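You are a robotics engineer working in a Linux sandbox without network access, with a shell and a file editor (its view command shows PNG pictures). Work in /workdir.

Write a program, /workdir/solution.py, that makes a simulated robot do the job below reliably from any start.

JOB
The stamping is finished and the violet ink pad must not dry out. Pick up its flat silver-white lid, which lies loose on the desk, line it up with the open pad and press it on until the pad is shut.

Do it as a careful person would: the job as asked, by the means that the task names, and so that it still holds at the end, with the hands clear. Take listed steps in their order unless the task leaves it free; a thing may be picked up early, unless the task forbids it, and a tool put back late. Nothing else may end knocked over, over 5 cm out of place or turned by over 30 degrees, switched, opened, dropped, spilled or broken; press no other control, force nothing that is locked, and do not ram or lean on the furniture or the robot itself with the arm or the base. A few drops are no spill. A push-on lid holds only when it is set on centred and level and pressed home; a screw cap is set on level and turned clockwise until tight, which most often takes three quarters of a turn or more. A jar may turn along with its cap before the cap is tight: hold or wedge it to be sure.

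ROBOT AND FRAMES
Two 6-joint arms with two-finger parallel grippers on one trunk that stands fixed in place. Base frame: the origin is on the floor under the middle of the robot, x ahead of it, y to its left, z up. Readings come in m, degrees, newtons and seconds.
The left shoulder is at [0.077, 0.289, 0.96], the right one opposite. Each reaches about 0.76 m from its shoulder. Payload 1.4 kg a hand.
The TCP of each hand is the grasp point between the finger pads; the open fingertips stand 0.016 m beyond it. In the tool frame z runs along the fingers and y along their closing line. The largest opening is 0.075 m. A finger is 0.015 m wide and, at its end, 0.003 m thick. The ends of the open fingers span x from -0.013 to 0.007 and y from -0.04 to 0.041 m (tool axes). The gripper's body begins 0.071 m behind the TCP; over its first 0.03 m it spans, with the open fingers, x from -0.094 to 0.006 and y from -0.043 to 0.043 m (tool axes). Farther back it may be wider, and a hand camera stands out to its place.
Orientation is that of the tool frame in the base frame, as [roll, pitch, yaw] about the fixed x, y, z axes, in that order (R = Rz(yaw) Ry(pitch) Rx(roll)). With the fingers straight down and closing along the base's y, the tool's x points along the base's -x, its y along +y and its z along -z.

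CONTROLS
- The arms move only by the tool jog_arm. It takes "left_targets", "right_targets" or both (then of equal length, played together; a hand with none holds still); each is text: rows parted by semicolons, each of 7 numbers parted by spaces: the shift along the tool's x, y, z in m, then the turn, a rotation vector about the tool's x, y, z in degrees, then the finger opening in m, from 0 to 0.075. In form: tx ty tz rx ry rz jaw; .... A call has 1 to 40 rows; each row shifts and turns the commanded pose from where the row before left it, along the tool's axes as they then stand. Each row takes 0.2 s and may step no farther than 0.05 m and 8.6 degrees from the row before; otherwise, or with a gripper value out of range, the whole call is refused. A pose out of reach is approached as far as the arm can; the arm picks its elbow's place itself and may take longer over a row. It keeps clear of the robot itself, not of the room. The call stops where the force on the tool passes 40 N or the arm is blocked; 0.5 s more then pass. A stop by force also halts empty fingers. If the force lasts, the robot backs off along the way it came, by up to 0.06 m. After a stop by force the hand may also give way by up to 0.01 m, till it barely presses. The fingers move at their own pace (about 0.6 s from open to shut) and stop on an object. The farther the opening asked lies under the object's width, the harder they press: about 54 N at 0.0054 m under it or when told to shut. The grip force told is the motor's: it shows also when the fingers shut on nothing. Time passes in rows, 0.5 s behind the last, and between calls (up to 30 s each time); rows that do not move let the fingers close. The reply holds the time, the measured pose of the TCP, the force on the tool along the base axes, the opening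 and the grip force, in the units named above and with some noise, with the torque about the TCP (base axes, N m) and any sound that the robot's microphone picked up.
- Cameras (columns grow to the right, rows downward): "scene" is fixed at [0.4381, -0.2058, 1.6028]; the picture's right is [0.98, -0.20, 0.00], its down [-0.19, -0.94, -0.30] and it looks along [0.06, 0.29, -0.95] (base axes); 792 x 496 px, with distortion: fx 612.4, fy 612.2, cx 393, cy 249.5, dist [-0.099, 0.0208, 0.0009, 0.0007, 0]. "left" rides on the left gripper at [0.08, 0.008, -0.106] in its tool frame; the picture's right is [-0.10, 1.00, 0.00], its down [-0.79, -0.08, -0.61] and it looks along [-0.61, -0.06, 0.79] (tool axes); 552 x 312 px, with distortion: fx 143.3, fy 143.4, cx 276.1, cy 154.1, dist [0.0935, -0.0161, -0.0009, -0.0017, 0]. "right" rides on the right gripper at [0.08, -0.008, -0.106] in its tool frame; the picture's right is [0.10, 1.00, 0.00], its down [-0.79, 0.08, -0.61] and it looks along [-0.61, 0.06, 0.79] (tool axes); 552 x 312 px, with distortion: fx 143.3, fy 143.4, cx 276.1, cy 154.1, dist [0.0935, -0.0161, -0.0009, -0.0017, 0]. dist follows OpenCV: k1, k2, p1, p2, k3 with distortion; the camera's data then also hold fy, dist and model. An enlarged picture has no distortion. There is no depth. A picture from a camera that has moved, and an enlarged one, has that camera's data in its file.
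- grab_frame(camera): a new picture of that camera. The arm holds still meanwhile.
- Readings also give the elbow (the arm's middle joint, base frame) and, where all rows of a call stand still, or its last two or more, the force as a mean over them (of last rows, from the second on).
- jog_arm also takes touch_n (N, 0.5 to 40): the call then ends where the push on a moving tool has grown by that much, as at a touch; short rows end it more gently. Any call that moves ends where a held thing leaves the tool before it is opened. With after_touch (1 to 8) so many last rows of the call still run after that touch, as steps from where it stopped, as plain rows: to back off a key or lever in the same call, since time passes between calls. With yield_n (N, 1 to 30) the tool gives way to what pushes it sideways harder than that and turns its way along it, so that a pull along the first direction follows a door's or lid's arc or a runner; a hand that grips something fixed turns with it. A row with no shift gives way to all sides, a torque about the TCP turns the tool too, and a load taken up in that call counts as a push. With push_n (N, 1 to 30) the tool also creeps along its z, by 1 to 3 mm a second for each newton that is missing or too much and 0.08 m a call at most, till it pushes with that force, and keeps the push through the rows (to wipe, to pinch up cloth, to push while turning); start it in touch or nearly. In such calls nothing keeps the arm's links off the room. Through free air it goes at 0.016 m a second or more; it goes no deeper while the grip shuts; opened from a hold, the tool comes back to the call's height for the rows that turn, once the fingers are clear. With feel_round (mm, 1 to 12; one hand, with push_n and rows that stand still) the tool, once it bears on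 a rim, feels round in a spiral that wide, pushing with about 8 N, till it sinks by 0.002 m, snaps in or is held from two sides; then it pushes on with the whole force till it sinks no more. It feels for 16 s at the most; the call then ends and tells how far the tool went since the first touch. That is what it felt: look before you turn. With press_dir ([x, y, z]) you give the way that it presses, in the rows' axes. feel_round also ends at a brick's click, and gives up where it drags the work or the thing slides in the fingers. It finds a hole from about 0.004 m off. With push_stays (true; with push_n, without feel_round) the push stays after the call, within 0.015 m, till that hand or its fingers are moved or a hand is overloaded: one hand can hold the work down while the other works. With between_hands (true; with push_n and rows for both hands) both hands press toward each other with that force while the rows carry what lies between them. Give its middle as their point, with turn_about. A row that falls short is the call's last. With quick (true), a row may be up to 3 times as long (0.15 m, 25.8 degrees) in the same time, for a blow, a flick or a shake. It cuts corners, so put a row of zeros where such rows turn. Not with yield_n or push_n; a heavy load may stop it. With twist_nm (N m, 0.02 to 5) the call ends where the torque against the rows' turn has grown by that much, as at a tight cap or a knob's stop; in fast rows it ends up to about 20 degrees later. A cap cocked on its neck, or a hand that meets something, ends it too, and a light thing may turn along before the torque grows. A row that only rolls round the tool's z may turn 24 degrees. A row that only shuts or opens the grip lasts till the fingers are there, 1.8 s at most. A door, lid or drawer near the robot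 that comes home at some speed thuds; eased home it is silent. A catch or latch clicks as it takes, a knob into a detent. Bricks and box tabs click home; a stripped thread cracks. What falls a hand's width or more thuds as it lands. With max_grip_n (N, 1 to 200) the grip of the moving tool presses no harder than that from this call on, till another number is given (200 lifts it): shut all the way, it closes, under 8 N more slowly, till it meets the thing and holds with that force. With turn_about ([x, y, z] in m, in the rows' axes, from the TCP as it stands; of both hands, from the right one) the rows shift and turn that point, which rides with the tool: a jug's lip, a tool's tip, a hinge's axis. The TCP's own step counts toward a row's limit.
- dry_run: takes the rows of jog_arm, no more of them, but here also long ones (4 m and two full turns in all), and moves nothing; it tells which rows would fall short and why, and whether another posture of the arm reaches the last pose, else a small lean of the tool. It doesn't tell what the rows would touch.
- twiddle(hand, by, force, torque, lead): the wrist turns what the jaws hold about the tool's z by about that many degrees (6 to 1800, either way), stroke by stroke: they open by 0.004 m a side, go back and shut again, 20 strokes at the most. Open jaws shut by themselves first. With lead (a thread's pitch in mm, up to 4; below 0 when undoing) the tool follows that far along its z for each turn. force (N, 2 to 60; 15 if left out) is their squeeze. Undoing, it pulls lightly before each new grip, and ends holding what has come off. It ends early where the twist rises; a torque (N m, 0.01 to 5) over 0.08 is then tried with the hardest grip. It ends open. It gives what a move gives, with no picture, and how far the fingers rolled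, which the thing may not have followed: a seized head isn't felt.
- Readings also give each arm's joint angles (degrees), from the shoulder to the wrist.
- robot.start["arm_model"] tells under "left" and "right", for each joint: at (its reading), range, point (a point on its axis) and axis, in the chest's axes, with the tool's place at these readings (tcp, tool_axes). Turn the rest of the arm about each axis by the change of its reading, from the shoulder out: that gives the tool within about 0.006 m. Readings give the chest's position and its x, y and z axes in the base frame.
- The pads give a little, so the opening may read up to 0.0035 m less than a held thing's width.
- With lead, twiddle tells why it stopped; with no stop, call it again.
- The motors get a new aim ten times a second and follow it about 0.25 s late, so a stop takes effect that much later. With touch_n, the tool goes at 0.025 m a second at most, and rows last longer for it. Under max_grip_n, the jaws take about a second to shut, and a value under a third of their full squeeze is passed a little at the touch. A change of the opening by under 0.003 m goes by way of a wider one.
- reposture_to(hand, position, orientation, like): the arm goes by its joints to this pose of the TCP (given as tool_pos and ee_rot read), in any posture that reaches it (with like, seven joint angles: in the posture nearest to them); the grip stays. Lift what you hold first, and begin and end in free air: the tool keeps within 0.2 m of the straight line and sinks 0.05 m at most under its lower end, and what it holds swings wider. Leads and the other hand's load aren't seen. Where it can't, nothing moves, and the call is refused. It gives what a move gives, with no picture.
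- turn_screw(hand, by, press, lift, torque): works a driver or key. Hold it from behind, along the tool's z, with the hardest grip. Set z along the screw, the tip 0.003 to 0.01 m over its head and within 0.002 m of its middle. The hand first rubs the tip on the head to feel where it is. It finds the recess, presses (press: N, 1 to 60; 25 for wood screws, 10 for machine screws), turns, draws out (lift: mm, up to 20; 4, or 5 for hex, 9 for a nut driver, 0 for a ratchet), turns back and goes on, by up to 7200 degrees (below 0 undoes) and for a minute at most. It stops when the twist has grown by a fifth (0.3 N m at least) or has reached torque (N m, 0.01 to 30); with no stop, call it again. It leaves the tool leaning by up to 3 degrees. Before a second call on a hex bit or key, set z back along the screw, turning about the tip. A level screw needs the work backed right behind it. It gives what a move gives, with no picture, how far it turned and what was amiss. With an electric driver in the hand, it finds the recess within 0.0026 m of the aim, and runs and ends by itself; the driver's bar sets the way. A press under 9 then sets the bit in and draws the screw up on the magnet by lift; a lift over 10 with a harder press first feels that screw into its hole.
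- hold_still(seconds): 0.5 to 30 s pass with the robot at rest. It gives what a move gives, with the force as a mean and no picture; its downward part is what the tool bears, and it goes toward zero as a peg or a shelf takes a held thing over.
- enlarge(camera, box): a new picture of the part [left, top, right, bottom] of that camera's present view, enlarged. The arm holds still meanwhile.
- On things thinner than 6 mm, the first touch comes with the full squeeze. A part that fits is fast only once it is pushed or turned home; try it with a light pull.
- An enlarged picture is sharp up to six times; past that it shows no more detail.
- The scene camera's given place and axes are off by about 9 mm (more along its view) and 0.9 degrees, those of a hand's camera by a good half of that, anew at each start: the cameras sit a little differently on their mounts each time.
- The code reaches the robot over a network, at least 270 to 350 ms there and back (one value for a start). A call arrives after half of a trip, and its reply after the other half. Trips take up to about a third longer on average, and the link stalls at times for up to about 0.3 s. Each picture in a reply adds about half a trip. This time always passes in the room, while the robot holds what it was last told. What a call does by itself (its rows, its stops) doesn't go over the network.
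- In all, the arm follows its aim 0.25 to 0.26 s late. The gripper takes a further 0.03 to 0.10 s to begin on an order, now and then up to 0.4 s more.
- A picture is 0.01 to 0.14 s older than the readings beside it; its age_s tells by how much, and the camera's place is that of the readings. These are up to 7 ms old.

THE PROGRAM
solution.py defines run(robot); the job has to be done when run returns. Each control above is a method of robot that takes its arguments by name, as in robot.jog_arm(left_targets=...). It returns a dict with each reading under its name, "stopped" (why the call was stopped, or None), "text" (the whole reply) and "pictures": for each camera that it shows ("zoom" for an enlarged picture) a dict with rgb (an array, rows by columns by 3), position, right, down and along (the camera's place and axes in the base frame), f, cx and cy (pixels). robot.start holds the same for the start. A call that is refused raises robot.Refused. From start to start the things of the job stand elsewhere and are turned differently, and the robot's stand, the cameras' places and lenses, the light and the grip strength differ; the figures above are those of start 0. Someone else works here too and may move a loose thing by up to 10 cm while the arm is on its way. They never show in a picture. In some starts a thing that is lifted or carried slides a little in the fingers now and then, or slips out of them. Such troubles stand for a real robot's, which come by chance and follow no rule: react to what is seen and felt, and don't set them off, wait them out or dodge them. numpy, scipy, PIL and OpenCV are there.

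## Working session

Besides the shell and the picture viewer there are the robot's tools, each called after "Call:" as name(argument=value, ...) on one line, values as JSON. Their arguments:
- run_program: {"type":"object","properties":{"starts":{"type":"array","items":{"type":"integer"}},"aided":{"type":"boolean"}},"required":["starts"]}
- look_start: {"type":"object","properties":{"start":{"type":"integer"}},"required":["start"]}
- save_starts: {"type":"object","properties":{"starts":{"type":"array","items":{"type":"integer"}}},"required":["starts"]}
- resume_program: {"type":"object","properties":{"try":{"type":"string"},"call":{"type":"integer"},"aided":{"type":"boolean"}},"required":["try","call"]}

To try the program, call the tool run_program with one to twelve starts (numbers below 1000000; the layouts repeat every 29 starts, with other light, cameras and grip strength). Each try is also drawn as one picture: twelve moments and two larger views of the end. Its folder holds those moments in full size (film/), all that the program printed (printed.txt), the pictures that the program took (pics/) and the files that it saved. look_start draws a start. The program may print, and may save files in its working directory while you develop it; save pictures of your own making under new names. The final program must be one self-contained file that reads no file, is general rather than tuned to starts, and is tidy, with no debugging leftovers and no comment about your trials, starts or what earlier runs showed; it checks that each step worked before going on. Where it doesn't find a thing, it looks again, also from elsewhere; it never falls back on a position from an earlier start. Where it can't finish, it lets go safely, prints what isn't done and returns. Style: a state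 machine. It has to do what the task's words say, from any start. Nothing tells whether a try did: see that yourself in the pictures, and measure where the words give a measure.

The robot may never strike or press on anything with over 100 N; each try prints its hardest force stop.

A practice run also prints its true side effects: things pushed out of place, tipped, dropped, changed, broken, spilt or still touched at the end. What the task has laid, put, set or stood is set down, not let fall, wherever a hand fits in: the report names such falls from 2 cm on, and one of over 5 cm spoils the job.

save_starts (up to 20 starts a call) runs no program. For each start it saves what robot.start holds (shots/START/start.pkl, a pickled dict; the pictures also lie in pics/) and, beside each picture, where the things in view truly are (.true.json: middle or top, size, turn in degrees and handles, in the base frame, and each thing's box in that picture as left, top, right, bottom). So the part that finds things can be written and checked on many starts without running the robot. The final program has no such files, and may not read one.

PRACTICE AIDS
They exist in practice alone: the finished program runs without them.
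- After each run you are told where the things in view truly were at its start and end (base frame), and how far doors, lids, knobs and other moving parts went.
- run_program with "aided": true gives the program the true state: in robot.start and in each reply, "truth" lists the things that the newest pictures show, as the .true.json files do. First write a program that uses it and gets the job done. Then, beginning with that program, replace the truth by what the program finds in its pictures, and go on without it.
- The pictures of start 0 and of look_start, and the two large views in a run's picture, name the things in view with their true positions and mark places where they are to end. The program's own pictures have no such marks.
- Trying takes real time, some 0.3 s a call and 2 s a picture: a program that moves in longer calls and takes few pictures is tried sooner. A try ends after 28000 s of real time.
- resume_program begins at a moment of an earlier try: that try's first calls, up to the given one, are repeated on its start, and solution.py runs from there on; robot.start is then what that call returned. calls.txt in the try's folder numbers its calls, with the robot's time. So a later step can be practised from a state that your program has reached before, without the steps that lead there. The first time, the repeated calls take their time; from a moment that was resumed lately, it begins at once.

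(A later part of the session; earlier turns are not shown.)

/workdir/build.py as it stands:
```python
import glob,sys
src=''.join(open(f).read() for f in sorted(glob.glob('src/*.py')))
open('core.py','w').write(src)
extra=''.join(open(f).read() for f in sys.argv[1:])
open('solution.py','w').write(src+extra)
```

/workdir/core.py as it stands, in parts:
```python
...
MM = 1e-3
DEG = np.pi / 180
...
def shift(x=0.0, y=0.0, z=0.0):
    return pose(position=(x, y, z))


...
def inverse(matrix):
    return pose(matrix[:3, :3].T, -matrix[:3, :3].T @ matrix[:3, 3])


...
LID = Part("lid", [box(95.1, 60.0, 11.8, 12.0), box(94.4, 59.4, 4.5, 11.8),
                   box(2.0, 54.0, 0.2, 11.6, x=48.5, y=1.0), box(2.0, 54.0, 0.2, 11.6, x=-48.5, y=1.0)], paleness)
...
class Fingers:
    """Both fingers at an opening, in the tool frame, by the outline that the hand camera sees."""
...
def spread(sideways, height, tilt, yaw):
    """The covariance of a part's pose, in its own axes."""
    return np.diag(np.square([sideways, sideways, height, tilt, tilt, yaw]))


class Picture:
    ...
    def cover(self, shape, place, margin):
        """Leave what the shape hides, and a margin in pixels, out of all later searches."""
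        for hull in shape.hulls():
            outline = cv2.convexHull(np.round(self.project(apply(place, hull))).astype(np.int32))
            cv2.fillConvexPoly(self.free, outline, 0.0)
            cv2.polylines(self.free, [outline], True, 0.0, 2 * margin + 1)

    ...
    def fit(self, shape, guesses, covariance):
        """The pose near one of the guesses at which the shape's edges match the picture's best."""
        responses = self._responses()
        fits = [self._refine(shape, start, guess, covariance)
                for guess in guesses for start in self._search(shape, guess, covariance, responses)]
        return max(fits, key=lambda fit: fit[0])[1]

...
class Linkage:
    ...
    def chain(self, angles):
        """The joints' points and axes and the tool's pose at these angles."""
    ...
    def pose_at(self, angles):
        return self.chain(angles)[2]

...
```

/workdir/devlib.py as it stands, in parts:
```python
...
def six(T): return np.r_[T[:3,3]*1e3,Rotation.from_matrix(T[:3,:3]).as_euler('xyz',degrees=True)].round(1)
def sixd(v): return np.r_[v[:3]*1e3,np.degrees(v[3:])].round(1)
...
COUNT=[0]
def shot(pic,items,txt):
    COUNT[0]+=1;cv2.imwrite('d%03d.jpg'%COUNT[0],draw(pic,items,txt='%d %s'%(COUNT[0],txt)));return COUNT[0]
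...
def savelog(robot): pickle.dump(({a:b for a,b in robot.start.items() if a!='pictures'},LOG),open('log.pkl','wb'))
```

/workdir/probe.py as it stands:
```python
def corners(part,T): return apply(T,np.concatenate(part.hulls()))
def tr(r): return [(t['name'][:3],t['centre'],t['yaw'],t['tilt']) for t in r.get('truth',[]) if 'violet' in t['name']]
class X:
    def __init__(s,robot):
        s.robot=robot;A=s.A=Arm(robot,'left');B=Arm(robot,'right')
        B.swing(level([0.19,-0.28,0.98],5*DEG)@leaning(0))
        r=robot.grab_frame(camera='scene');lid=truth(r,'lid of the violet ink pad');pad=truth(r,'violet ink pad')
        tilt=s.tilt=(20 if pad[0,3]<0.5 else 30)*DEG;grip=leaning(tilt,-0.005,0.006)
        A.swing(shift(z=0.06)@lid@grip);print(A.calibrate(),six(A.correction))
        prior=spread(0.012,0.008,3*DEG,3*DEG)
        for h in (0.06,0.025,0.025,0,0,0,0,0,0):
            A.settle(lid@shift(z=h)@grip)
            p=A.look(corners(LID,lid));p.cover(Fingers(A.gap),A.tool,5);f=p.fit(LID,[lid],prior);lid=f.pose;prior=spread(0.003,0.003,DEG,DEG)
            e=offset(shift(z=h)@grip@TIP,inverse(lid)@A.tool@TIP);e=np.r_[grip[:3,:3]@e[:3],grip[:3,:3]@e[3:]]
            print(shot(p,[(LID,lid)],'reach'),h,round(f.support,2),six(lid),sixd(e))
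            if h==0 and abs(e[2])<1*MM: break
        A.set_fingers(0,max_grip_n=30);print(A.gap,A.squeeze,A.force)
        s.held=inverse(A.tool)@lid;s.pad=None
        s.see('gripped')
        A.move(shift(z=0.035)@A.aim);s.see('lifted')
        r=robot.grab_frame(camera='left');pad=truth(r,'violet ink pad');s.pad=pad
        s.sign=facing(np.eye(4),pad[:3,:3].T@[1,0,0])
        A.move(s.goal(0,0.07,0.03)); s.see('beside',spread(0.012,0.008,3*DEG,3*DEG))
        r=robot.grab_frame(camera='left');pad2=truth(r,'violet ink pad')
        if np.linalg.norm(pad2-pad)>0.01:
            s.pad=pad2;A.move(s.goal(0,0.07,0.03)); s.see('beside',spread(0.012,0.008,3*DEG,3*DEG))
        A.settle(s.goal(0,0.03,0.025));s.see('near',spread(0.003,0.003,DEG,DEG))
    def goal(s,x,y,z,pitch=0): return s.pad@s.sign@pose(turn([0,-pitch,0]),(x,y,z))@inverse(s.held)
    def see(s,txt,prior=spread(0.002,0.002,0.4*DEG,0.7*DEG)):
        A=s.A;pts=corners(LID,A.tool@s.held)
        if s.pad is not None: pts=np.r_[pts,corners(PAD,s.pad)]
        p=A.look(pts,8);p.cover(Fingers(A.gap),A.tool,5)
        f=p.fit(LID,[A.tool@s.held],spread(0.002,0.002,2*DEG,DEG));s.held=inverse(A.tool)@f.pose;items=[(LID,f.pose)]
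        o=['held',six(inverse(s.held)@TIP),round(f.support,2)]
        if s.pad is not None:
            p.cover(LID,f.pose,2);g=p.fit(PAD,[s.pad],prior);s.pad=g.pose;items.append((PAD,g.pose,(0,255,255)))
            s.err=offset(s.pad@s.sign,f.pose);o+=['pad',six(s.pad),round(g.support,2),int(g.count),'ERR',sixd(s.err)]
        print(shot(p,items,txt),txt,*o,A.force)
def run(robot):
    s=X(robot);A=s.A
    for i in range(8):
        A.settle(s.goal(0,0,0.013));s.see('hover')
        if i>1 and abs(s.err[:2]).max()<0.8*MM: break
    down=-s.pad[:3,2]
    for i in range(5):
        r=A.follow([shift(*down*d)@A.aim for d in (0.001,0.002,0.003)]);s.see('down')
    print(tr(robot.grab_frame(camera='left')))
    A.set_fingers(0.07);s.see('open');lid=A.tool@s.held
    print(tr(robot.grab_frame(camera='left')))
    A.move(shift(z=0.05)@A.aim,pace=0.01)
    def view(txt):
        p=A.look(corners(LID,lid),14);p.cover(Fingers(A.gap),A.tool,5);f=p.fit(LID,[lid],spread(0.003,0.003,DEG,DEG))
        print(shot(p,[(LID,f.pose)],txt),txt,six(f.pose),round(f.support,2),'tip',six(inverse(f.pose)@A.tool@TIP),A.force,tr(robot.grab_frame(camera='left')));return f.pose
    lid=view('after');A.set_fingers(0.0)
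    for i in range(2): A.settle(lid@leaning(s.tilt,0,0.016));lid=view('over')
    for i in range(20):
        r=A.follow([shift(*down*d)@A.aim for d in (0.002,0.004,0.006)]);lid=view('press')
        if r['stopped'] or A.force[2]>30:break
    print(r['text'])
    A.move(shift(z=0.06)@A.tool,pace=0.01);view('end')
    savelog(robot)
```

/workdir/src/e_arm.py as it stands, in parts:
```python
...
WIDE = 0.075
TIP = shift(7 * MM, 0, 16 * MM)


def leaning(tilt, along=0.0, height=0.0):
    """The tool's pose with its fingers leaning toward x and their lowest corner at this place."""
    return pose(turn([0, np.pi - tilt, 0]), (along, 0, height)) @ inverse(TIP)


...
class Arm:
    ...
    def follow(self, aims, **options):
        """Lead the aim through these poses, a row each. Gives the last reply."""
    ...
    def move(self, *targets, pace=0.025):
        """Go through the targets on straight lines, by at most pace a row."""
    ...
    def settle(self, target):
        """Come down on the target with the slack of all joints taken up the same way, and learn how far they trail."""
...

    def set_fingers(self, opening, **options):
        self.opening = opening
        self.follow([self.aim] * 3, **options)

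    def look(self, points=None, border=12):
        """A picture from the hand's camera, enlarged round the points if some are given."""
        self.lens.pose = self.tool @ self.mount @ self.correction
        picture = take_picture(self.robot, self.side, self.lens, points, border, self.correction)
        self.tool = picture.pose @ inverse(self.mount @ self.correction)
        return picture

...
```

```bash
cd /workdir && python3 - <<'E'
s=open('src/e_arm.py').read()
s=s.replace('''TIP = shift(7 * MM, 0, 16 * MM)
''','''TIP = shift(7 * MM, 0, 16 * MM)
STIFFNESS = np.array([80, 80, 80, 10, 10, 10])    # of the joints, in N m per radian
''')
s=s.replace('''    def set_fingers(''','''    def pushing(self, tool, force):
        """The aim at which the soft joints, held up at this pose, push with just this force at the fingertips."""
        angles = self.angles(tool)
        points, axes, _ = self.linkage.chain(angles)
        return self.linkage.pose_at(angles + np.cross(axes, (tool @ TIP)[:3, 3] - points) @ force / STIFFNESS)

    def set_fingers(''')
open('src/e_arm.py','w').write(s)
s=open('probe.py').read()
s=s[:s.index('def run(robot)')].replace("(20 if pad[0,3]<0.5 else 30)*DEG","30*DEG").replace("grip=leaning(tilt,-0.005,0.006)","grip=leaning(tilt,-0.005,0.007)")
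s=s.replace("        print(shot(p,items,txt),txt,*o,A.force)","        n=shot(p,items,txt)\n        if txt!='quiet': print(n,txt,*o,A.force)")
s+='''def run(robot):
    s=X(robot);A=s.A
    for i in range(2): A.settle(s.goal(0,0,0.013));s.see('hover')
    down=-s.pad[:3,2]
    for x,y in [(0,0),(1,0),(-1,0),(2,0),(-2,0),(3,0),(-3,0),(.5,0),(-.5,0),(0,1),(0,-1),(0,2),(0,-2),(0,3),(0,-3),(0,4),(0,-4),(0,0),(0,0)]:
        A.settle(s.goal(x*MM,y*MM,0.011));s.see('quiet');e0=s.err
        A.follow([shift(*down*d)@A.aim for d in (0.002,0.004,0.006)]);s.see('quiet');e1=s.err
        A.follow([shift(*down*d)@A.aim for d in (0.002,0.004,0.006)]);s.see('quiet');e2=s.err
        print(COUNT[0],(x,y),sixd(e0),sixd(e1),sixd(e2),A.force[2],six(inverse(s.held)@TIP)[[2,4]],six(s.pad)[[0,1,5]])
        A.move(shift(z=0.018)@A.aim)
    for i in range(10):
        A.settle(s.goal(0,0,0.011));s.see('quiet')
        if abs(s.err[:2]).max()>0.7*MM: continue
        A.follow([shift(*down*d)@A.aim for d in np.arange(1,7)*0.002]);s.see('seat')
        if s.err[2]<5.3*MM:break
        A.move(shift(z=0.018)@A.aim)
    A.move(shift(z=0.003)@A.aim);A.set_fingers(0.07);s.see('open');lid=A.tool@s.held
    A.move(shift(z=0.05)@A.aim,pace=0.01)
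    def view(txt):
        p=A.look(corners(LID,lid),14);p.cover(Fingers(A.gap),A.tool,5);f=p.fit(LID,[lid],spread(0.003,0.003,DEG,DEG))
        r=robot.grab_frame(camera='left')
        print(shot(p,[(LID,f.pose)],txt),txt,six(f.pose),round(f.support,2),'tip',six(inverse(f.pose)@A.tool@TIP),A.force,tr(r),[t['foot_top_z'] for t in r['truth'] if t['name'].startswith('lid of the v')]);return f.pose
    lid=view('after');A.set_fingers(0.0)
    for i in range(2): A.settle(lid@leaning(s.tilt,0,0.017));lid=view('over')
    A.follow([shift(*down*d)@A.aim for d in (0.002,0.004,0.006)]);lid=view('touch')
    for F in range(3,40,3):
        r=A.follow([A.pushing(A.tool,down*f) for f in (F-2,F-1,F,F,F)]);lid=view('press %d lag %d'%(F,1e3*np.linalg.norm(A.aim[:3,3]-A.tool[:3,3])))
        if r['stopped']:break
    else: A.follow([A.pushing(A.tool,down*f) for f in range(F,-1,-2)])
    A.move(shift(z=0.06)@A.tool,pace=0.01);A.set_fingers(WIDE);lid=view('end')
    for i in range(3): A.settle(lid@leaning(s.tilt,0,0.007));lid=view('regrip')
    A.set_fingers(0);A.move(shift(z=0.025)@A.aim,pace=0.005);print(tr(robot.grab_frame(camera='left')))
    savelog(robot)
'''
open('probe.py','w').write(s)
E
python3 build.py devlib.py probe.py
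```

```text
(no output)
```

Call:
run_program(starts=[39,8], aided=true)

```text
start 39: the program ran to its end; ended at 356 s after 247 calls; force stops 0; side effects: violet pad lid is still touched; picture: runs/011_start39/film.png
truly, at the start (base frame, m): violet ink pad middle [0.535, -0.032, 0.766], turned -85.0 degrees; lid of the violet ink pad middle [0.48, 0.08, 0.766], turned -90.0 degrees; teal smile stamp middle [0.503, -0.123, 0.782], turned -90.0 degrees; cover of the teal stamp middle [0.503, -0.123, 0.763], turned -90.0 degrees; pink wink stamp middle [0.538, -0.115, 0.782], turned -50.0 degrees; cover of the pink stamp middle [0.538, -0.115, 0.763], turned -50.0 degrees; cream heart stamp middle [0.571, -0.109, 0.782], turned -100.0 degrees; cover of the cream stamp middle [0.571, -0.109, 0.763], turned -100.0 degrees; half stamped sheet middle [0.523, -0.241, 0.76], its own corners [[0.363, -0.155, 0.76], [0.389, -0.364, 0.76], [0.684, -0.327, 0.76], [0.658, -0.119, 0.761]], 100% lying open
truly, at the end (base frame, m): violet ink pad middle [0.505, 0.004, 0.766], turned -87.0 degrees; lid of the violet ink pad middle [0.506, 0.002, 0.778], turned -87.0 degrees; pink wink stamp middle [0.538, -0.115, 0.782], turned -50.0 degrees; cover of the pink stamp middle [0.538, -0.115, 0.763], turned -50.0 degrees; teal smile stamp middle [0.503, -0.123, 0.782], turned -90.0 degrees; cover of the teal stamp middle [0.503, -0.123, 0.763], turned -90.0 degrees; cream heart stamp middle [0.571, -0.109, 0.782], turned -100.0 degrees; cover of the cream stamp middle [0.571, -0.109, 0.763], turned -100.0 degrees; half stamped sheet middle [0.523, -0.241, 0.76], its own corners [[0.363, -0.155, 0.76], [0.389, -0.364, 0.76], [0.684, -0.327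, 0.76], [0.658, -0.119, 0.761]], 100% lying open
.8 tip [   1.3    0.8   13.5 -178.8   31.8 -179.4] [ 2.9 -1.7 12.8] [('vio', [0.511, -0.005, 0.766], -87.0, 0), ('lid', [0.514, -0.007, 0.771], -88.0, 3)] [[0.763, 0.78]]
90 press 15 lag 91 [511.1  -8.  762.    2.2   2.7  -0.5] 0.8 tip [   1.2    0.9   13.5 -178.6   32.  -179.2] [-0.5  0.  15.4] [('vio', [0.511, -0.005, 0.766], -87.0, 0), ('lid', [0.514, -0.007, 0.771], -88.0, 3)] [[0.763, 0.78]]
91 press 18 lag 109 [510.5  -7.2 760.7   2.3   3.   -0.5] 0.8 tip [   1.2    0.9   13.5 -178.4   32.4 -179.1] [ 1.4 -1.8 18.8] [('vio', [0.511, -0.005, 0.766], -87.0, 0), ('lid', [0.515, -0.008, 0.771], -88.0, 3)] [[0.763, 0.78]]
92 press 21 lag 126 [508.8  -5.9 758.6   2.6   3.3  -0.3] 0.79 tip [   1.2    0.8   13.4 -178.2   32.6 -179. ] [ 0.3  0.4 21.2] [('vio', [0.511, -0.005, 0.766], -88.0, 0), ('lid', [0.515, -0.008, 0.771], -88.0, 3)] [[0.763, 0.78]]
93 press 24 lag 144 [508.3  -5.4 757.6   2.7   3.5  -0.2] 0.79 tip [   1.1    0.9   13.4 -177.9   32.9 -178.9] [-1.6  1.3 22.4] [('vio', [0.511, -0.005, 0.766], -88.0, 0), ('lid', [0.515, -0.008, 0.771], -88.0, 3)] [[0.763, 0.78]]
  TEXT time: 330.8 | left joints allow a turn about the tool's z of: [150.0, -80.0] | stops so far: 1 | stopped in row 5 (left hand): the arm was blocked (hand on something outside); the commanded pose is now the measured one
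94 press 27 lag 0 [514.5  -9.3 767.8   1.8   3.   -0.1] 0.57 tip [   5.6   -1.1   11.4 -177.4   35.2 -178.3] [-0.7  1.   3.6] [('vio', [0.515, -0.007, 0.766], -88.0, 0), ('lid', [0.519, -0.01, 0.772], -88.0, 3)] [[0.763, 0.78]]
95 end [512.7  -3.5 766.1   1.7   1.8   1.1] 0.82 tip [  -4.3    1.3   52.7 -180.    30.5  178.6] [ 3.7 -1.7  0.3] [('vio', [0.508, -0.002, 0.766], -87.0, 0), ('lid', [0.511, -0.004, 0.772], -87.0, 2)] [[0.764, 0.78]]
96 regrip [510.8  -4.  766.8   1.8   1.8   1. ] 0.77 tip [ -7.    6.7  -2.2 178.8  27.2 178.7] [ 0.4 -1.1  2.4] [('vio', [0.508, -0.002, 0.766], -87.0, 0), ('lid', [0.511, -0.004, 0.772], -87.0, 2)] [[0.764, 0.78]]
97 regrip [511.6  -2.9 766.2   1.9   1.6   0.5] 0.79 tip [  -3.7    1.7    4.7  179.5   28.6 -179.6] [ 0.7 -3.   3.1] [('vio', [0.507, -0.001, 0.766], -87.0, 0), ('lid', [0.511, -0.003, 0.772], -88.0, 2)] [[0.764, 0.78]]
98 regrip [511.6  -3.1 766.2   1.9   1.6   0.4] 0.77 tip [ -2.3   1.6   3.9 179.5  29.2 179.5] [-0.2 -1.   1.1] [('vio', [0.507, -0.001, 0.766], -87.0, 0), ('lid', [0.511, -0.003, 0.772], -88.0, 2)] [[0.764, 0.78]]
[('vio', [0.505, 0.004, 0.766], -87.0, 0), ('lid', [0.506, 0.002, 0.778], -87.0, 4)]

start 8: the program ran to its end; ended at 331 s after 229 calls; force stops 0; side effects: violet pad is still touched; violet pad lid is still touched; picture: runs/011_start8/film.png
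truly, at the start (base frame, m): violet ink pad middle [0.413, -0.049, 0.766], turned 60.0 degrees; lid of the violet ink pad middle [0.48, 0.08, 0.766], turned -90.0 degrees; teal smile stamp middle [0.503, -0.123, 0.782], turned -90.0 degrees; cover of the teal stamp middle [0.503, -0.123, 0.763], turned -90.0 degrees; pink wink stamp middle [0.538, -0.115, 0.782], turned -50.0 degrees; cover of the pink stamp middle [0.538, -0.115, 0.763], turned -50.0 degrees; cream heart stamp middle [0.571, -0.109, 0.782], turned -100.0 degrees; half stamped sheet middle [0.523, -0.241, 0.76], its own corners [[0.363, -0.155, 0.76], [0.389, -0.364, 0.76], [0.684, -0.327, 0.76], [0.658, -0.119, 0.761]], 100% lying open; cover of the cream stamp middle [0.571, -0.109, 0.763], turned -100.0 degrees
truly, at the end (base frame, m): violet ink pad middle [0.389, -0.029, 0.772], turned 57.0 degrees; lid of the violet ink pad middle [0.39, -0.027, 0.776], turned -123.0 degrees; teal smile stamp middle [0.503, -0.123, 0.782], turned -90.0 degrees; cover of the teal stamp middle [0.503, -0.123, 0.763], turned -90.0 degrees; pink wink stamp middle [0.538, -0.115, 0.782], turned -50.0 degrees; cover of the pink stamp middle [0.538, -0.115, 0.763], turned -50.0 degrees; cream heart stamp middle [0.571, -0.109, 0.782], turned -100.0 degrees; cover of the cream stamp middle [0.571, -0.109, 0.763], turned -100.0 degrees; half stamped sheet middle [0.523, -0.241, 0.76], its own corners [[0.363, -0.155, 0.76], [0.389, -0.364, 0.76], [0.684, -0.327, 0.76], [0.658, -0.119, 0.761]], 100% lying open
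4  -0.8 -33.8] 0.71 tip [   0.1    0.9   13.8 -179.4   31.2 -179.6] [ 1.4 -1.9 12.1] [('vio', [0.4, -0.042, 0.766], 58.0, 0), ('lid', [0.402, -0.04, 0.77], -122.0, 0)] [[0.764, 0.776]]
82 press 15 lag 88 [396.9 -45.8 763.3  -0.3  -0.4 -33.9] 0.7 tip [  -0.1    0.9   13.9 -179.4   31.3 -179.6] [-1.9  0.6 14.4] [('vio', [0.4, -0.042, 0.766], 58.0, 0), ('lid', [0.402, -0.04, 0.77], -122.0, 0)] [[0.764, 0.776]]
83 press 18 lag 105 [396.  -45.9 762.4  -0.4  -0.3 -34. ] 0.7 tip [   0.     0.9   13.7 -179.3   31.5 -179.6] [ 1.3 -0.8 18. ] [('vio', [0.4, -0.042, 0.766], 58.0, 0), ('lid', [0.402, -0.04, 0.77], -122.0, 0)] [[0.764, 0.776]]
84 press 21 lag 122 [395.  -45.5 761.6  -0.4  -0.1 -34.1] 0.7 tip [  -0.     0.9   13.8 -179.3   31.7 -179.5] [-1.9  0.7 20. ] [('vio', [0.4, -0.042, 0.766], 58.0, 0), ('lid', [0.402, -0.04, 0.77], -122.0, 0)] [[0.764, 0.776]]
85 press 24 lag 136 [393.4 -43.5 759.3  -0.4   0.3 -34.1] 0.7 tip [  -0.1    0.9   13.7 -179.3   31.8 -179.5] [-0.4 -0.9 23. ] [('vio', [0.4, -0.042, 0.766], 58.0, 0), ('lid', [0.402, -0.04, 0.77], -122.0, 0)] [[0.764, 0.776]]
  TEXT time: 305.1 | left joints allow a turn about the tool's z of: [130.0, -110.0] | stops so far: 1 | stopped in row 5 (left hand): the arm was blocked (hand on something outside); the commanded pose is now the measured one
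86 press 27 lag 0 [400.2 -49.5 767.   -0.4  -0.7 -34.2] 0.65 tip [   2.3    0.5   14.2 -178.9   33.9 -179. ] [0.4 0.2 2.2] [('vio', [0.402, -0.043, 0.766], 58.0, 0), ('lid', [0.403, -0.041, 0.77], -122.0, 0)] [[0.764, 0.776]]
87 end [396.  -44.5 767.3  -0.5  -1.1 -34. ] 0.79 tip [  -4.3   -0.4   55.7 -179.7   29.6 -179.9] [ 1.4 -0.9 -1.4] [('vio', [0.396, -0.037, 0.766], 58.0, 0), ('lid', [0.397, -0.035, 0.77], -122.0, 0)] [[0.764, 0.776]]
88 regrip [396.3 -42.7 766.7  -0.5  -1.4 -33.8] 0.74 tip [-13.8  -3.7  -1.7 179.8  26.5 179.5] [-0.5 -0.2  3.4] [('vio', [0.396, -0.037, 0.766], 58.0, 0), ('lid', [0.397, -0.035, 0.77], -122.0, 0)] [[0.764, 0.776]]
89 regrip [396.3 -42.6 767.1  -0.4  -1.4 -33.8] 0.73 tip [ -5.1  -0.7   2.3 179.7  28.8 179.7] [-0.6 -0.5  1.9] [('vio', [0.396, -0.037, 0.766], 58.0, 0), ('lid', [0.397, -0.035, 0.77], -122.0, 0)] [[0.764, 0.776]]
90 regrip [396.5 -42.5 766.8  -0.3  -1.4 -33.8] 0.72 tip [  -5.5    0.6    5.7 -180.    29.1 -179.9] [-0.7 -0.3  1.9] [('vio', [0.396, -0.037, 0.766], 58.0, 0), ('lid', [0.397, -0.035, 0.77], -122.0, 0)] [[0.764, 0.776]]
[('vio', [0.389, -0.029, 0.772], 57.0, 3), ('lid', [0.39, -0.027, 0.775], -123.0, 3)]
```

```bash
cd /workdir && for s in 39 8; do cut -c1-250 runs/011_start$s/printed.txt | tail -n +10 | sed -e 's/  */ /g'; echo; done
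```

```text
8 near held [ -6. 0.1 4.6 -179.7 29.3 179.4] 0.86 pad [536.1 -33. 759.4 2.2 -0.9 3.9] 0.81 90 ERR [-4.3 28.3 23.1 0.3 -0.2 -0.2] [ 3.9 -4.7 1.7]
9 hover held [ -5.9 0. 4.6 -179.7 29.3 179.4] 0.8 pad [536.8 -32.4 760.7 2.1 -0.9 3.9] 0.75 39 ERR [-0.4 -0.8 12.8 -0.3 -0. 0.2] [-0.5 -1.4 1.9]
10 hover held [ -6. 0.1 4.6 -179.7 29.3 179.4] 0.8 pad [536.2 -33.1 761.3 2.2 -0.9 3.9] 0.78 38 ERR [ 0.8 0.6 10.5 -0. 0.1 -0.1] [-1.1 0.8 0.6]
13 (0, 0) [-1.3 0.8 8.4 0. 0.5 -0.3] [ 0.1 -0.2 7.1 -0.4 -0.1 0. ] [ 0.3 -0.6 4.6 -0.6 -0.2 0. ] 4.2 [ 4.4 29.4] [537.6 -33.8 3.6]
16 (1, 0) [ 1.7 -3. 11.4 0.1 -0.1 0.1] [ 2.8 -3.5 8.6 -0. -0.3 -0. ] [ 3.2 -3.5 8.3 -0. -0.3 0. ] 5.0 [ 4.6 29.3] [535.5 -31. 3.7]
19 (-1, 0) [-1.6 0.8 8.7 -0.1 0.2 -0.2] [-0.2 0.4 7.6 -0.3 0. -0.1] [ 0.8 -0.4 4.6 -0.5 -0.3 -0.1] 2.9 [ 4.5 29.4] [535.3 -31.4 3.7]
22 (2, 0) [ 4.8 -3.4 12.3 -0.1 -0. 0. ] [ 4.6 -3. 7.9 -0.1 0.1 0. ] [ 5.1 -3.1 7.6 -0. 0.1 0. ] 5.0 [ 4.6 29.5] [532.7 -28.1 3.4]
25 (-2, 0) [-2.9 0.8 7.8 0.1 0.1 0. ] [-1.1 -0.2 7.4 -0.4 -0.3 0.2] [ 0.2 -0.7 6.3 -0.7 -0.8 0.6] 2.8 [ 4.4 29.6] [533.1 -29. 3. ]
28 (3, 0) [ 1.2 -0.6 13.5 -0.3 -0.3 -0.1] [ 0.4 -0.5 5.6 0.1 0.2 0.1] [ 1.4 -0.6 4.3 -0.2 -0.2 -0.1] 1.6 [ 4.4 29.6] [534.6 -28.5 3. ]
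31 (-3, 0) [-0.4 -2.8 12. 0.3 0. 0.1] [ 0. -3.1 7.6 0.2 -0.2 0.1] [ 0.5 -3.1 6.3 0.2 -0.3 0.1] 3.7 [ 4.5 29.6] [532.6 -26. 2.8]
34 (0.5, 0) [ 2.4 -2.7 13.7 -0.1 0.1 0.2] [ 2. -3.1 10.6 -0.4 0.1 -0.2] [ 3.3 -3.5 9.7 -0.2 -0.1 0. ] 3.4 [ 4.6 29.6] [530.1 -23.4 2.9]
37 (-0.5, 0) [-1.2 0.6 10.1 0. 0.4 0.1] [ 0.1 -0.6 9.5 -0.3 0.1 0.1] [ 0.6 -0.8 9.3 -0.2 0.1 -0.1] 5.3 [ 4.5 29.9] [530.1 -23.4 3. ]
40 (0, 1) [ 0.1 -0.1 10.7 0. 0.1 0.1] [-0. -0.1 9.6 -0.1 0.1 -0. ] [ 0.7 -0.4 8.7 -0.1 0.8 -0.2] 4.6 [ 4.3 31. ] [530.3 -22.9 2.9]
43 (0, -1) [ 0.1 -2.5 12.4 -0.2 -0. 0.1] [ 0.1 -1.9 9.7 -0.1 -0. 0. ] [ 1.1 -2.4 9.6 -0.3 -0.1 -0.1] 3.9 [ 4.3 31.1] [530.5 -22.8 2.8]
46 (0, 2) [ 1.6 -0.2 12.8 -0. 0.3 0.2] [ 1.9 -0.5 10.5 0. 0.3 0.3] [ 2.6 -0.5 10.1 -0.1 0.1 0.1] 4.4 [ 4.2 31.5] [529.2 -20.4 2.7]
49 (0, -2) [-0.2 -2.9 12.1 0.1 0.1 -0.1] [ 0. -2.7 9.8 0. 0. -0.1] [ 0.9 -3. 9.5 -0.1 -0.2 -0.3] 5.0 [ 4.2 31.5] [529.6 -20.7 2.6]
52 (0, 3) [ 2. 3.9 12.9 -0.3 0.2 0.2] [ 2.2 3.9 10.3 -0.3 0.2 0.1] [ 2.8 3.4 9.2 -0.3 0.8 -0. ] 4.8 [ 4.2 32.3] [528.4 -21.3 2.6]
55 (0, -3) [-0.4 -5.1 9.9 0.3 0. 0.3] [ 0.8 -5.6 10.1 0. -0.3 0.6] [ 1.6 -5.6 9.8 -0.1 -0.5 0.6] 5.0 [ 4.2 32.4] [528.5 -19.4 1.8]
58 (0, 4) [ 0.3 6.1 9.7 -0.2 0.1 -0.1] [ 1.8 5.3 8.7 -0.5 -0.4 -0.2] [ 3.2 4.4 7.5 -0.8 -0.8 -0.3] 4.2 [ 4.1 32.5] [528.3 -22.5 2.1]
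61 (0, -4) [-1.3 -3.8 10.8 -0.3 -0. -0.2] [-0.1 -4. 7.5 -0.4 -0.2 -0.1] [ 0.6 -4.1 7.3 -0.5 -0.4 -0.2] 4.0 [ 4.1 32.5] [529.5 -23.8 2. ]
64 (0, 0) [ 2.4 -3.2 12.5 0. -0.1 -0. ] [ 2.4 -2.9 7.5 0.1 -0.1 -0. ] [ 2.7 -3. 7.4 -0. -0.1 -0.1] 4.3 [ 4.1 32.7] [527. -22.2 2. ]
67 (0, 0) [ 0.5 -1.6 9.6 0.2 0.3 0.2] [ 1.4 -1.7 8.9 0. 0.2 0.1] [ 2.4 -1.9 8.5 -0.1 0. -0. ] 4.4 [ 4. 32.8] [525.4 -21.1 1.9]
70 seat held [ -5.3 -0.1 4.1 -179.2 32.8 179.7] 0.78 pad [523.9 -19.6 759.2 2.3 -0.9 1.9] 0.9 30 ERR [ 0.1 0.1 9.2 -0.2 -0.3 -0.2] [-2.9 1.1 4.4]
74 seat held [ -5.3 -0.1 4.1 -179.2 32.9 179.6] 0.78 pad [520.4 -14.3 758.5 2.2 -0.9 1.8] 0.89 32 ERR [ 1.1 -0.9 9.9 -0.2 -0.5 -0.3] [-1.1 0.4 5.3]
79 seat held [ -5.3 -0.1 4. -179.1 33.3 179.7] 0.78 pad [516.4 -7.8 758.3 2.3 -1. 1.4] 0.74 40 ERR [ 2.5 -0.6 10.3 -0.5 -0.4 -0.4] [-1.6 -0.7 4.7]
81 open held [ -5.6 0.7 4.1 -175.9 35.6 -178. ] 0.65 pad [515.5 -5.8 758.2 2.3 -1. 1.3] 0.77 41 ERR [-0.2 -3. 9.6 2.5 2.6 -0.8] [-0.2 0.5 1.6]
82 after [516.5 -5.9 766.8 2.5 1.5 0.1] 0.81 tip [ -12.9 4.2 37.5 179.9 34.1 -179.8] [-1.5 1. -2. ] [('vio', [0.511, -0.005, 0.766], -87.0, 0), ('lid', [0.514, -0.007, 0.772], -89.0, 2)] [[0.764, 0.78]]
83 over [515.4 -6.7 766.1 2.1 1.7 -0.3] 0.82 tip [ 0.9 1.5 15.8 179.5 30.2 -179.7] [ 1.7 -1.3 1.1] [('vio', [0.511, -0.005, 0.766], -87.0, 0), ('lid', [0.514, -0.007, 0.772], -89.0, 2)] [[0.764, 0.78]]
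84 over [515.4 -6.6 765.8 2.1 1.7 -0.4] 0.82 tip [ 0.3 1.4 15.3 -179.9 30. -179.9] [-7. 4.9 1.8] [('vio', [0.511, -0.005, 0.766], -87.0, 0), ('lid', [0.514, -0.007, 0.772], -89.0, 2)] [[0.764, 0.78]]
85 touch [515.4 -7.3 765.4 2.1 1.9 -0.4] 0.82 tip [ 1.3 0.9 13.9 -179.7 30.4 -179.8] [-1.5 -0.3 2.6] [('vio', [0.511, -0.005, 0.766], -87.0, 0), ('lid', [0.514, -0.007, 0.772], -89.0, 2)] [[0.764, 0.78]]
86 press 3 lag 18 [514.2 -8.3 765.1 2.1 2.1 -0.4] 0.82 tip [ 1.3 0.8 13.8 -179.5 30.8 -179.8] [-1.5 1.4 3.3] [('vio', [0.511, -0.005, 0.766], -87.0, 0), ('lid', [0.514, -0.007, 0.772], -89.0, 3)] [[0.763, 0.78]]
87 press 6 lag 36 [513.6 -8.6 764.4 2. 2.3 -0.4] 0.82 tip [ 1.3 0.8 13.7 -179.3 31.2 -179.7] [-0.1 -0.3 6.8] [('vio', [0.511, -0.005, 0.766], -87.0, 0), ('lid', [0.514, -0.007, 0.772], -89.0, 3)] [[0.763, 0.78]]
88 press 9 lag 55 [513.2 -8.2 763.5 2.1 2.4 -0.5] 0.81 tip [ 1.2 0.8 13.7 -179.1 31.5 -179.5] [-2.2 1.8 8.5] [('vio', [0.511, -0.005, 0.766], -87.0, 0), ('lid', [0.514, -0.007, 0.772], -88.0, 3)] [[0.763, 0.78]]
89 press 12 lag 73 [512.4 -8.2 762.7 2.1 2.5 -0.4] 0.8 tip [ 1.3 0.8 13.5 -178.8 31.8 -179.4] [ 2.9 -1.7 12.8] [('vio', [0.511, -0.005, 0.766], -87.0, 0), ('lid', [0.514, -0.007, 0.771], -88.0, 3)] [[0.763, 0.78]]
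90 press 15 lag 91 [511.1 -8. 762. 2.2 2.7 -0.5] 0.8 tip [ 1.2 0.9 13.5 -178.6 32. -179.2] [-0.5 0. 15.4] [('vio', [0.511, -0.005, 0.766], -87.0, 0), ('lid', [0.514, -0.007, 0.771], -88.0, 3)] [[0.763, 0.78]]
91 press 18 lag 109 [510.5 -7.2 760.7 2.3 3. -0.5] 0.8 tip [ 1.2 0.9 13.5 -178.4 32.4 -179.1] [ 1.4 -1.8 18.8] [('vio', [0.511, -0.005, 0.766], -87.0, 0), ('lid', [0.515, -0.008, 0.771], -88.0, 3)] [[0.763, 0.78]]
92 press 21 lag 126 [508.8 -5.9 758.6 2.6 3.3 -0.3] 0.79 tip [ 1.2 0.8 13.4 -178.2 32.6 -179. ] [ 0.3 0.4 21.2] [('vio', [0.511, -0.005, 0.766], -88.0, 0), ('lid', [0.515, -0.008, 0.771], -88.0, 3)] [[0.763, 0.78]]
93 press 24 lag 144 [508.3 -5.4 757.6 2.7 3.5 -0.2] 0.79 tip [ 1.1 0.9 13.4 -177.9 32.9 -178.9] [-1.6 1.3 22.4] [('vio', [0.511, -0.005, 0.766], -88.0, 0), ('lid', [0.515, -0.008, 0.771], -88.0, 3)] [[0.763, 0.78]]
 TEXT time: 330.8 | left joints allow a turn about the tool's z of: [150.0, -80.0] | stops so far: 1 | stopped in row 5 (left hand): the arm was blocked (hand on something outside); the commanded pose is now the measured one
94 press 27 lag 0 [514.5 -9.3 767.8 1.8 3. -0.1] 0.57 tip [ 5.6 -1.1 11.4 -177.4 35.2 -178.3] [-0.7 1. 3.6] [('vio', [0.515, -0.007, 0.766], -88.0, 0), ('lid', [0.519, -0.01, 0.772], -88.0, 3)] [[0.763, 0.78]]
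95 end [512.7 -3.5 766.1 1.7 1.8 1.1] 0.82 tip [ -4.3 1.3 52.7 -180. 30.5 178.6] [ 3.7 -1.7 0.3] [('vio', [0.508, -0.002, 0.766], -87.0, 0), ('lid', [0.511, -0.004, 0.772], -87.0, 2)] [[0.764, 0.78]]
96 regrip [510.8 -4. 766.8 1.8 1.8 1. ] 0.77 tip [ -7. 6.7 -2.2 178.8 27.2 178.7] [ 0.4 -1.1 2.4] [('vio', [0.508, -0.002, 0.766], -87.0, 0), ('lid', [0.511, -0.004, 0.772], -87.0, 2)] [[0.764, 0.78]]
97 regrip [511.6 -2.9 766.2 1.9 1.6 0.5] 0.79 tip [ -3.7 1.7 4.7 179.5 28.6 -179.6] [ 0.7 -3. 3.1] [('vio', [0.507, -0.001, 0.766], -87.0, 0), ('lid', [0.511, -0.003, 0.772], -88.0, 2)] [[0.764, 0.78]]
98 regrip [511.6 -3.1 766.2 1.9 1.6 0.4] 0.77 tip [ -2.3 1.6 3.9 179.5 29.2 179.5] [-0.2 -1. 1.1] [('vio', [0.507, -0.001, 0.766], -87.0, 0), ('lid', [0.511, -0.003, 0.772], -88.0, 2)] [[0.764, 0.78]]
[('vio', [0.505, 0.004, 0.766], -87.0, 0), ('lid', [0.506, 0.002, 0.778], -87.0, 4)]

8 near held [ -6.8 0. 5.9 179.8 29.8 -179.9] 0.86 pad [412.7 -53.1 763.8 0.4 1.3 148.4] 0.71 128 ERR [-3.7 28.9 26.1 0.2 -0.3 0. ] [-0.6 -0.5 1. ]
9 hover held [ -6.9 0. 5.9 179.8 29.8 -179.9] 0.74 pad [412.8 -54.1 764.2 0.4 1.3 148.5] 0.87 28 ERR [-0.8 -0.3 11.8 -0.1 0.1 -0.2] [ 0.6 -1.3 1. ]
10 hover held [ -6.9 0. 5.9 179.8 29.8 -179.9] 0.76 pad [410.6 -53. 762.1 0.3 1.3 148.4] 0.69 39 ERR [ 2.6 -1.7 16. -0.1 0.1 0.3] [-0.2 0.6 1.5]
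13 (0, 0) [-2.1 0.4 11.6 -0.3 0.1 -0.1] [-1.1 1.4 6.1 -0.3 0.1 -0.1] [ 0.1 0.8 5. -0.5 -0.5 -0.1] 4.6 [ 5.7 29.9] [411. -54.2 148.3]
16 (1, 0) [ 4.6 -0.1 15.5 0.2 -0.2 0.3] [ 6.5 -0.9 14.4 0.1 -0.5 0.3] [ 8.9 -2. 10.8 0.1 1.7 0.3] 6.2 [ 5.6 32.4] [407.8 -50.8 148.3]
19 (-1, 0) [-3.1 0.5 10. 0. 0.2 -0.2] [-0.3 1. 5.3 -0.2 -0.3 -0.2] [ 1. 0.3 4.3 -0.3 -0.8 -0. ] 3.7 [ 5.4 32.5] [407.4 -52.2 148.2]
22 (2, 0) [ 4.6 -0.2 16. -0. -0.2 0.1] [ 6.4 -0.9 16.4 -0.2 -0.6 0. ] [ 7.8 -1.6 11.7 -0. 2.6 -0. ] 6.6 [ 5.1 36. ] [404.1 -49.8 148.2]
25 (-2, 0) [-1. -4.4 11.4 -0.2 0.1 0.1] [ 1.6 -4.4 10.5 -0.3 -0.4 0.2] [ 3.2 -4.3 9.7 -0.3 -0.5 0.2] 7.2 [ 5.2 36.7] [405.2 -48.3 147.9]
28 (3, 0) [-0.3 -1.9 9.6 0.3 0.3 0.1] [ 2.3 -2. 8.8 0.1 -0.4 0.1] [ 4. -1.6 8.1 -0.1 -1. 0.1] 7.9 [ 5.1 36.9] [405.9 -49.8 148. ]
31 (-3, 0) [-2. -3. 10.5 -0.2 -0.2 -0. ] [-1. -3.1 10.3 -0.4 -0.6 0. ] [ 1.6 -2.7 9.6 -0.5 -1.1 0.1] 6.6 [ 5.2 36.6] [405.3 -48.5 147.6]
34 (0.5, 0) [ 0. 1. 11.2 0. 0.2 -0.1] [ 2.1 0.6 8.8 -0. -0.3 0. ] [ 3.8 -0.2 8.3 -0.2 -1.1 -0.1] 5.3 [ 5.1 36.7] [405.2 -49.8 147.6]
37 (-0.5, 0) [ 0.3 -1.8 13.9 0.2 -0.1 0.2] [ 1.1 -1.9 10.9 0.2 -0.3 0.1] [ 4.6 -1.1 9. -0.1 -1.2 0.1] 4.8 [ 5.1 36.8] [403.6 -48.3 147.7]
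40 (0, 1) [-1.3 -0.1 10.8 -0.1 0. -0.1] [-0.8 1.2 5.9 -0.2 -0. -0.2] [ 1.4 0.2 4.4 -0.5 -0.9 -0.1] 3.7 [ 5.1 36.9] [402.9 -49.4 147.7]
43 (0, -1) [ 2.7 -3.4 14.6 0. -0.1 -0.1] [ 4. -3.2 12.9 -0.1 -0.5 -0. ] [ 6.4 -2.7 11.5 -0.2 -1.1 -0.1] 5.6 [ 5.1 37.1] [401.8 -48. 147.7]
46 (0, 2) [-0.9 1.9 11.5 0.2 -0.1 0.1] [-0.3 0.7 5.4 0.2 -0.2 0.1] [ 2.3 -0.5 4. -0.1 -1. 0.1] 3.2 [ 5.1 37.1] [403.4 -47.8 147.6]
49 (0, -2) [ 2.2 -4.6 14.6 -0.2 0. 0.1] [ 3.5 -4.9 13.1 -0.2 -0.4 0.1] [ 6.2 -4.3 11.6 -0.3 -0.9 -0. ] 5.9 [ 5.1 37.2] [401.3 -45.5 147.7]
52 (0, 3) [-0.9 2.1 11.2 -0.1 -0. -0.1] [-0.6 0.8 5.4 -0.2 -0.1 -0. ] [ 2.5 -0.5 3.9 -0.4 -1.2 0.1] 3.3 [ 5.2 37.2] [402.9 -45. 147.6]
55 (0, -3) [ 2.9 -5.5 13.5 0.1 -0. -0.1] [ 4.1 -5.3 12.9 -0.1 -0.6 -0. ] [ 6.6 -4.9 10.5 -0.1 0. -0. ] 6.5 [ 5. 38.5] [401.1 -43.5 147.5]
58 (0, 4) [-0.8 4.3 10.8 0.1 0.1 -0. ] [ 2.2 3.4 8.3 -0.1 -0.7 -0.1] [ 4.2 3.1 7.7 -0.4 -1.2 -0. ] 5.1 [ 4.9 38.6] [400.8 -44. 147.5]
61 (0, -4) [-0.8 -3.9 10.8 -0.2 -0.1 0.1] [ 0.7 -3.9 8.1 -0.3 -0.5 0.1] [ 3.8 -3.4 7.5 -0.5 -1.4 0.2] 5.6 [ 5. 38.6] [400.9 -46.5 147.5]
64 (0, 0) [ 0.6 -1.3 11.4 0.2 0.2 -0.2] [ 2.3 -1.7 7.7 0.1 -0. -0.1] [ 4.6 -1.8 7.3 -0.1 -0.9 -0.2] 6.5 [ 5. 38.7] [399.7 -45.8 147.6]
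67 (0, 0) [ 2.3 -2. 14.5 -0. -0.1 0. ] [ 1.7 -1.9 10.1 -0.1 -0.2 -0. ] [ 4.7 -1.4 8.7 -0.3 -0.9 -0.1] 4.6 [ 4.9 38.8] [397.8 -45.5 147.5]
69 seat held [ -5.8 -0.2 4.9 -179.5 38.8 -179.8] 0.72 pad [398.1 -45.7 764.4 -0.1 1.2 147.6] 0.74 41 ERR [ 4.8 -1.4 9. -0.4 -1.4 -0. ] [-3.2 1.6 6.4]
72 seat held [ -6. -0.1 5. -179.5 38.9 -179.8] 0.78 pad [396.8 -44.6 766.6 -0. 1.2 147.6] 0.82 29 ERR [ 4.4 -1.3 2.7 -0. -1. 0.1] [-3.6 3.6 5.9]
73 open held [ -6. -0.1 4.7 -179.7 39.4 -179.4] 0.72 pad [396.9 -44.6 767. -0. 1.2 147.6] 0.84 28 ERR [ 4.2 -1.9 2.7 -0.3 -0.4 -0.6] [-1.2 -0.4 1.5]
74 after [401. -47.9 770. -0.1 -1.4 -33.3] 0.77 tip [ -15.6 1.3 38.2 179.7 37.6 -179.6] [ 0.5 -0.5 -1.7] [('vio', [0.4, -0.042, 0.766], 58.0, 0), ('lid', [0.401, -0.04, 0.771], -122.0, 0)] [[0.765, 0.777]]
75 over [400.9 -46.6 768.3 -0.4 -1.2 -33.4] 0.79 tip [ 1.9 -1.5 21.8 179.6 30.7 179.9] [ 1.9 -2.7 2.1] [('vio', [0.4, -0.042, 0.766], 58.0, 0), ('lid', [0.401, -0.04, 0.771], -122.0, 0)] [[0.765, 0.777]]
76 over [400.7 -46.9 768.1 -0.4 -1.2 -33.5] 0.79 tip [ 0.3 0.8 16.9 -179.9 29.9 -180. ] [ 0.1 -0.4 1.9] [('vio', [0.4, -0.042, 0.766], 58.0, 0), ('lid', [0.401, -0.04, 0.771], -122.0, 0)] [[0.765, 0.777]]
77 touch [401.1 -47.7 767.9 -0.4 -1.1 -33.7] 0.79 tip [ 0.3 0.9 14.2 -179.7 30.4 -179.7] [ 0.3 -0.2 2.4] [('vio', [0.401, -0.042, 0.766], 58.0, 0), ('lid', [0.402, -0.041, 0.771], -122.0, 0)] [[0.765, 0.777]]
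78 press 3 lag 18 [400.6 -47.9 767.8 -0.3 -1.1 -33.8] 0.78 tip [ 0.2 0.9 14.1 -179.6 30.6 -179.7] [-0.6 -0.5 2.9] [('vio', [0.401, -0.042, 0.766], 58.0, 0), ('lid', [0.402, -0.041, 0.771], -122.0, 0)] [[0.765, 0.777]]
79 press 6 lag 34 [399.3 -47.4 766.1 -0.4 -1.1 -33.8] 0.71 tip [ 0. 0.9 14.1 -179.6 30.6 -179.6] [ 0.6 -1.9 5.5] [('vio', [0.4, -0.042, 0.766], 58.0, 0), ('lid', [0.402, -0.04, 0.77], -122.0, 0)] [[0.764, 0.776]]
80 press 9 lag 53 [398.9 -47.2 765.1 -0.4 -1. -33.8] 0.71 tip [ -0. 0.9 14. -179.6 30.7 -179.7] [-0.1 0.8 9. ] [('vio', [0.4, -0.042, 0.766], 58.0, 0), ('lid', [0.402, -0.04, 0.77], -122.0, 0)] [[0.764, 0.776]]
81 press 12 lag 71 [398.2 -46.8 764.3 -0.4 -0.8 -33.8] 0.71 tip [ 0.1 0.9 13.8 -179.4 31.2 -179.6] [ 1.4 -1.9 12.1] [('vio', [0.4, -0.042, 0.766], 58.0, 0), ('lid', [0.402, -0.04, 0.77], -122.0, 0)] [[0.764, 0.776]]
82 press 15 lag 88 [396.9 -45.8 763.3 -0.3 -0.4 -33.9] 0.7 tip [ -0.1 0.9 13.9 -179.4 31.3 -179.6] [-1.9 0.6 14.4] [('vio', [0.4, -0.042, 0.766], 58.0, 0), ('lid', [0.402, -0.04, 0.77], -122.0, 0)] [[0.764, 0.776]]
83 press 18 lag 105 [396. -45.9 762.4 -0.4 -0.3 -34. ] 0.7 tip [ 0. 0.9 13.7 -179.3 31.5 -179.6] [ 1.3 -0.8 18. ] [('vio', [0.4, -0.042, 0.766], 58.0, 0), ('lid', [0.402, -0.04, 0.77], -122.0, 0)] [[0.764, 0.776]]
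84 press 21 lag 122 [395. -45.5 761.6 -0.4 -0.1 -34.1] 0.7 tip [ -0. 0.9 13.8 -179.3 31.7 -179.5] [-1.9 0.7 20. ] [('vio', [0.4, -0.042, 0.766], 58.0, 0), ('lid', [0.402, -0.04, 0.77], -122.0, 0)] [[0.764, 0.776]]
85 press 24 lag 136 [393.4 -43.5 759.3 -0.4 0.3 -34.1] 0.7 tip [ -0.1 0.9 13.7 -179.3 31.8 -179.5] [-0.4 -0.9 23. ] [('vio', [0.4, -0.042, 0.766], 58.0, 0), ('lid', [0.402, -0.04, 0.77], -122.0, 0)] [[0.764, 0.776]]
 TEXT time: 305.1 | left joints allow a turn about the tool's z of: [130.0, -110.0] | stops so far: 1 | stopped in row 5 (left hand): the arm was blocked (hand on something outside); the commanded pose is now the measured one
86 press 27 lag 0 [400.2 -49.5 767. -0.4 -0.7 -34.2] 0.65 tip [ 2.3 0.5 14.2 -178.9 33.9 -179. ] [0.4 0.2 2.2] [('vio', [0.402, -0.043, 0.766], 58.0, 0), ('lid', [0.403, -0.041, 0.77], -122.0, 0)] [[0.764, 0.776]]
87 end [396. -44.5 767.3 -0.5 -1.1 -34. ] 0.79 tip [ -4.3 -0.4 55.7 -179.7 29.6 -179.9] [ 1.4 -0.9 -1.4] [('vio', [0.396, -0.037, 0.766], 58.0, 0), ('lid', [0.397, -0.035, 0.77], -122.0, 0)] [[0.764, 0.776]]
88 regrip [396.3 -42.7 766.7 -0.5 -1.4 -33.8] 0.74 tip [-13.8 -3.7 -1.7 179.8 26.5 179.5] [-0.5 -0.2 3.4] [('vio', [0.396, -0.037, 0.766], 58.0, 0), ('lid', [0.397, -0.035, 0.77], -122.0, 0)] [[0.764, 0.776]]
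89 regrip [396.3 -42.6 767.1 -0.4 -1.4 -33.8] 0.73 tip [ -5.1 -0.7 2.3 179.7 28.8 179.7] [-0.6 -0.5 1.9] [('vio', [0.396, -0.037, 0.766], 58.0, 0), ('lid', [0.397, -0.035, 0.77], -122.0, 0)] [[0.764, 0.776]]
90 regrip [396.5 -42.5 766.8 -0.3 -1.4 -33.8] 0.72 tip [ -5.5 0.6 5.7 -180. 29.1 -179.9] [-0.7 -0.3 1.9] [('vio', [0.396, -0.037, 0.766], 58.0, 0), ('lid', [0.397, -0.035, 0.77], -122.0, 0)] [[0.764, 0.776]]
[('vio', [0.389, -0.029, 0.772], 57.0, 3), ('lid', [0.39, -0.027, 0.775], -123.0, 3)]
```

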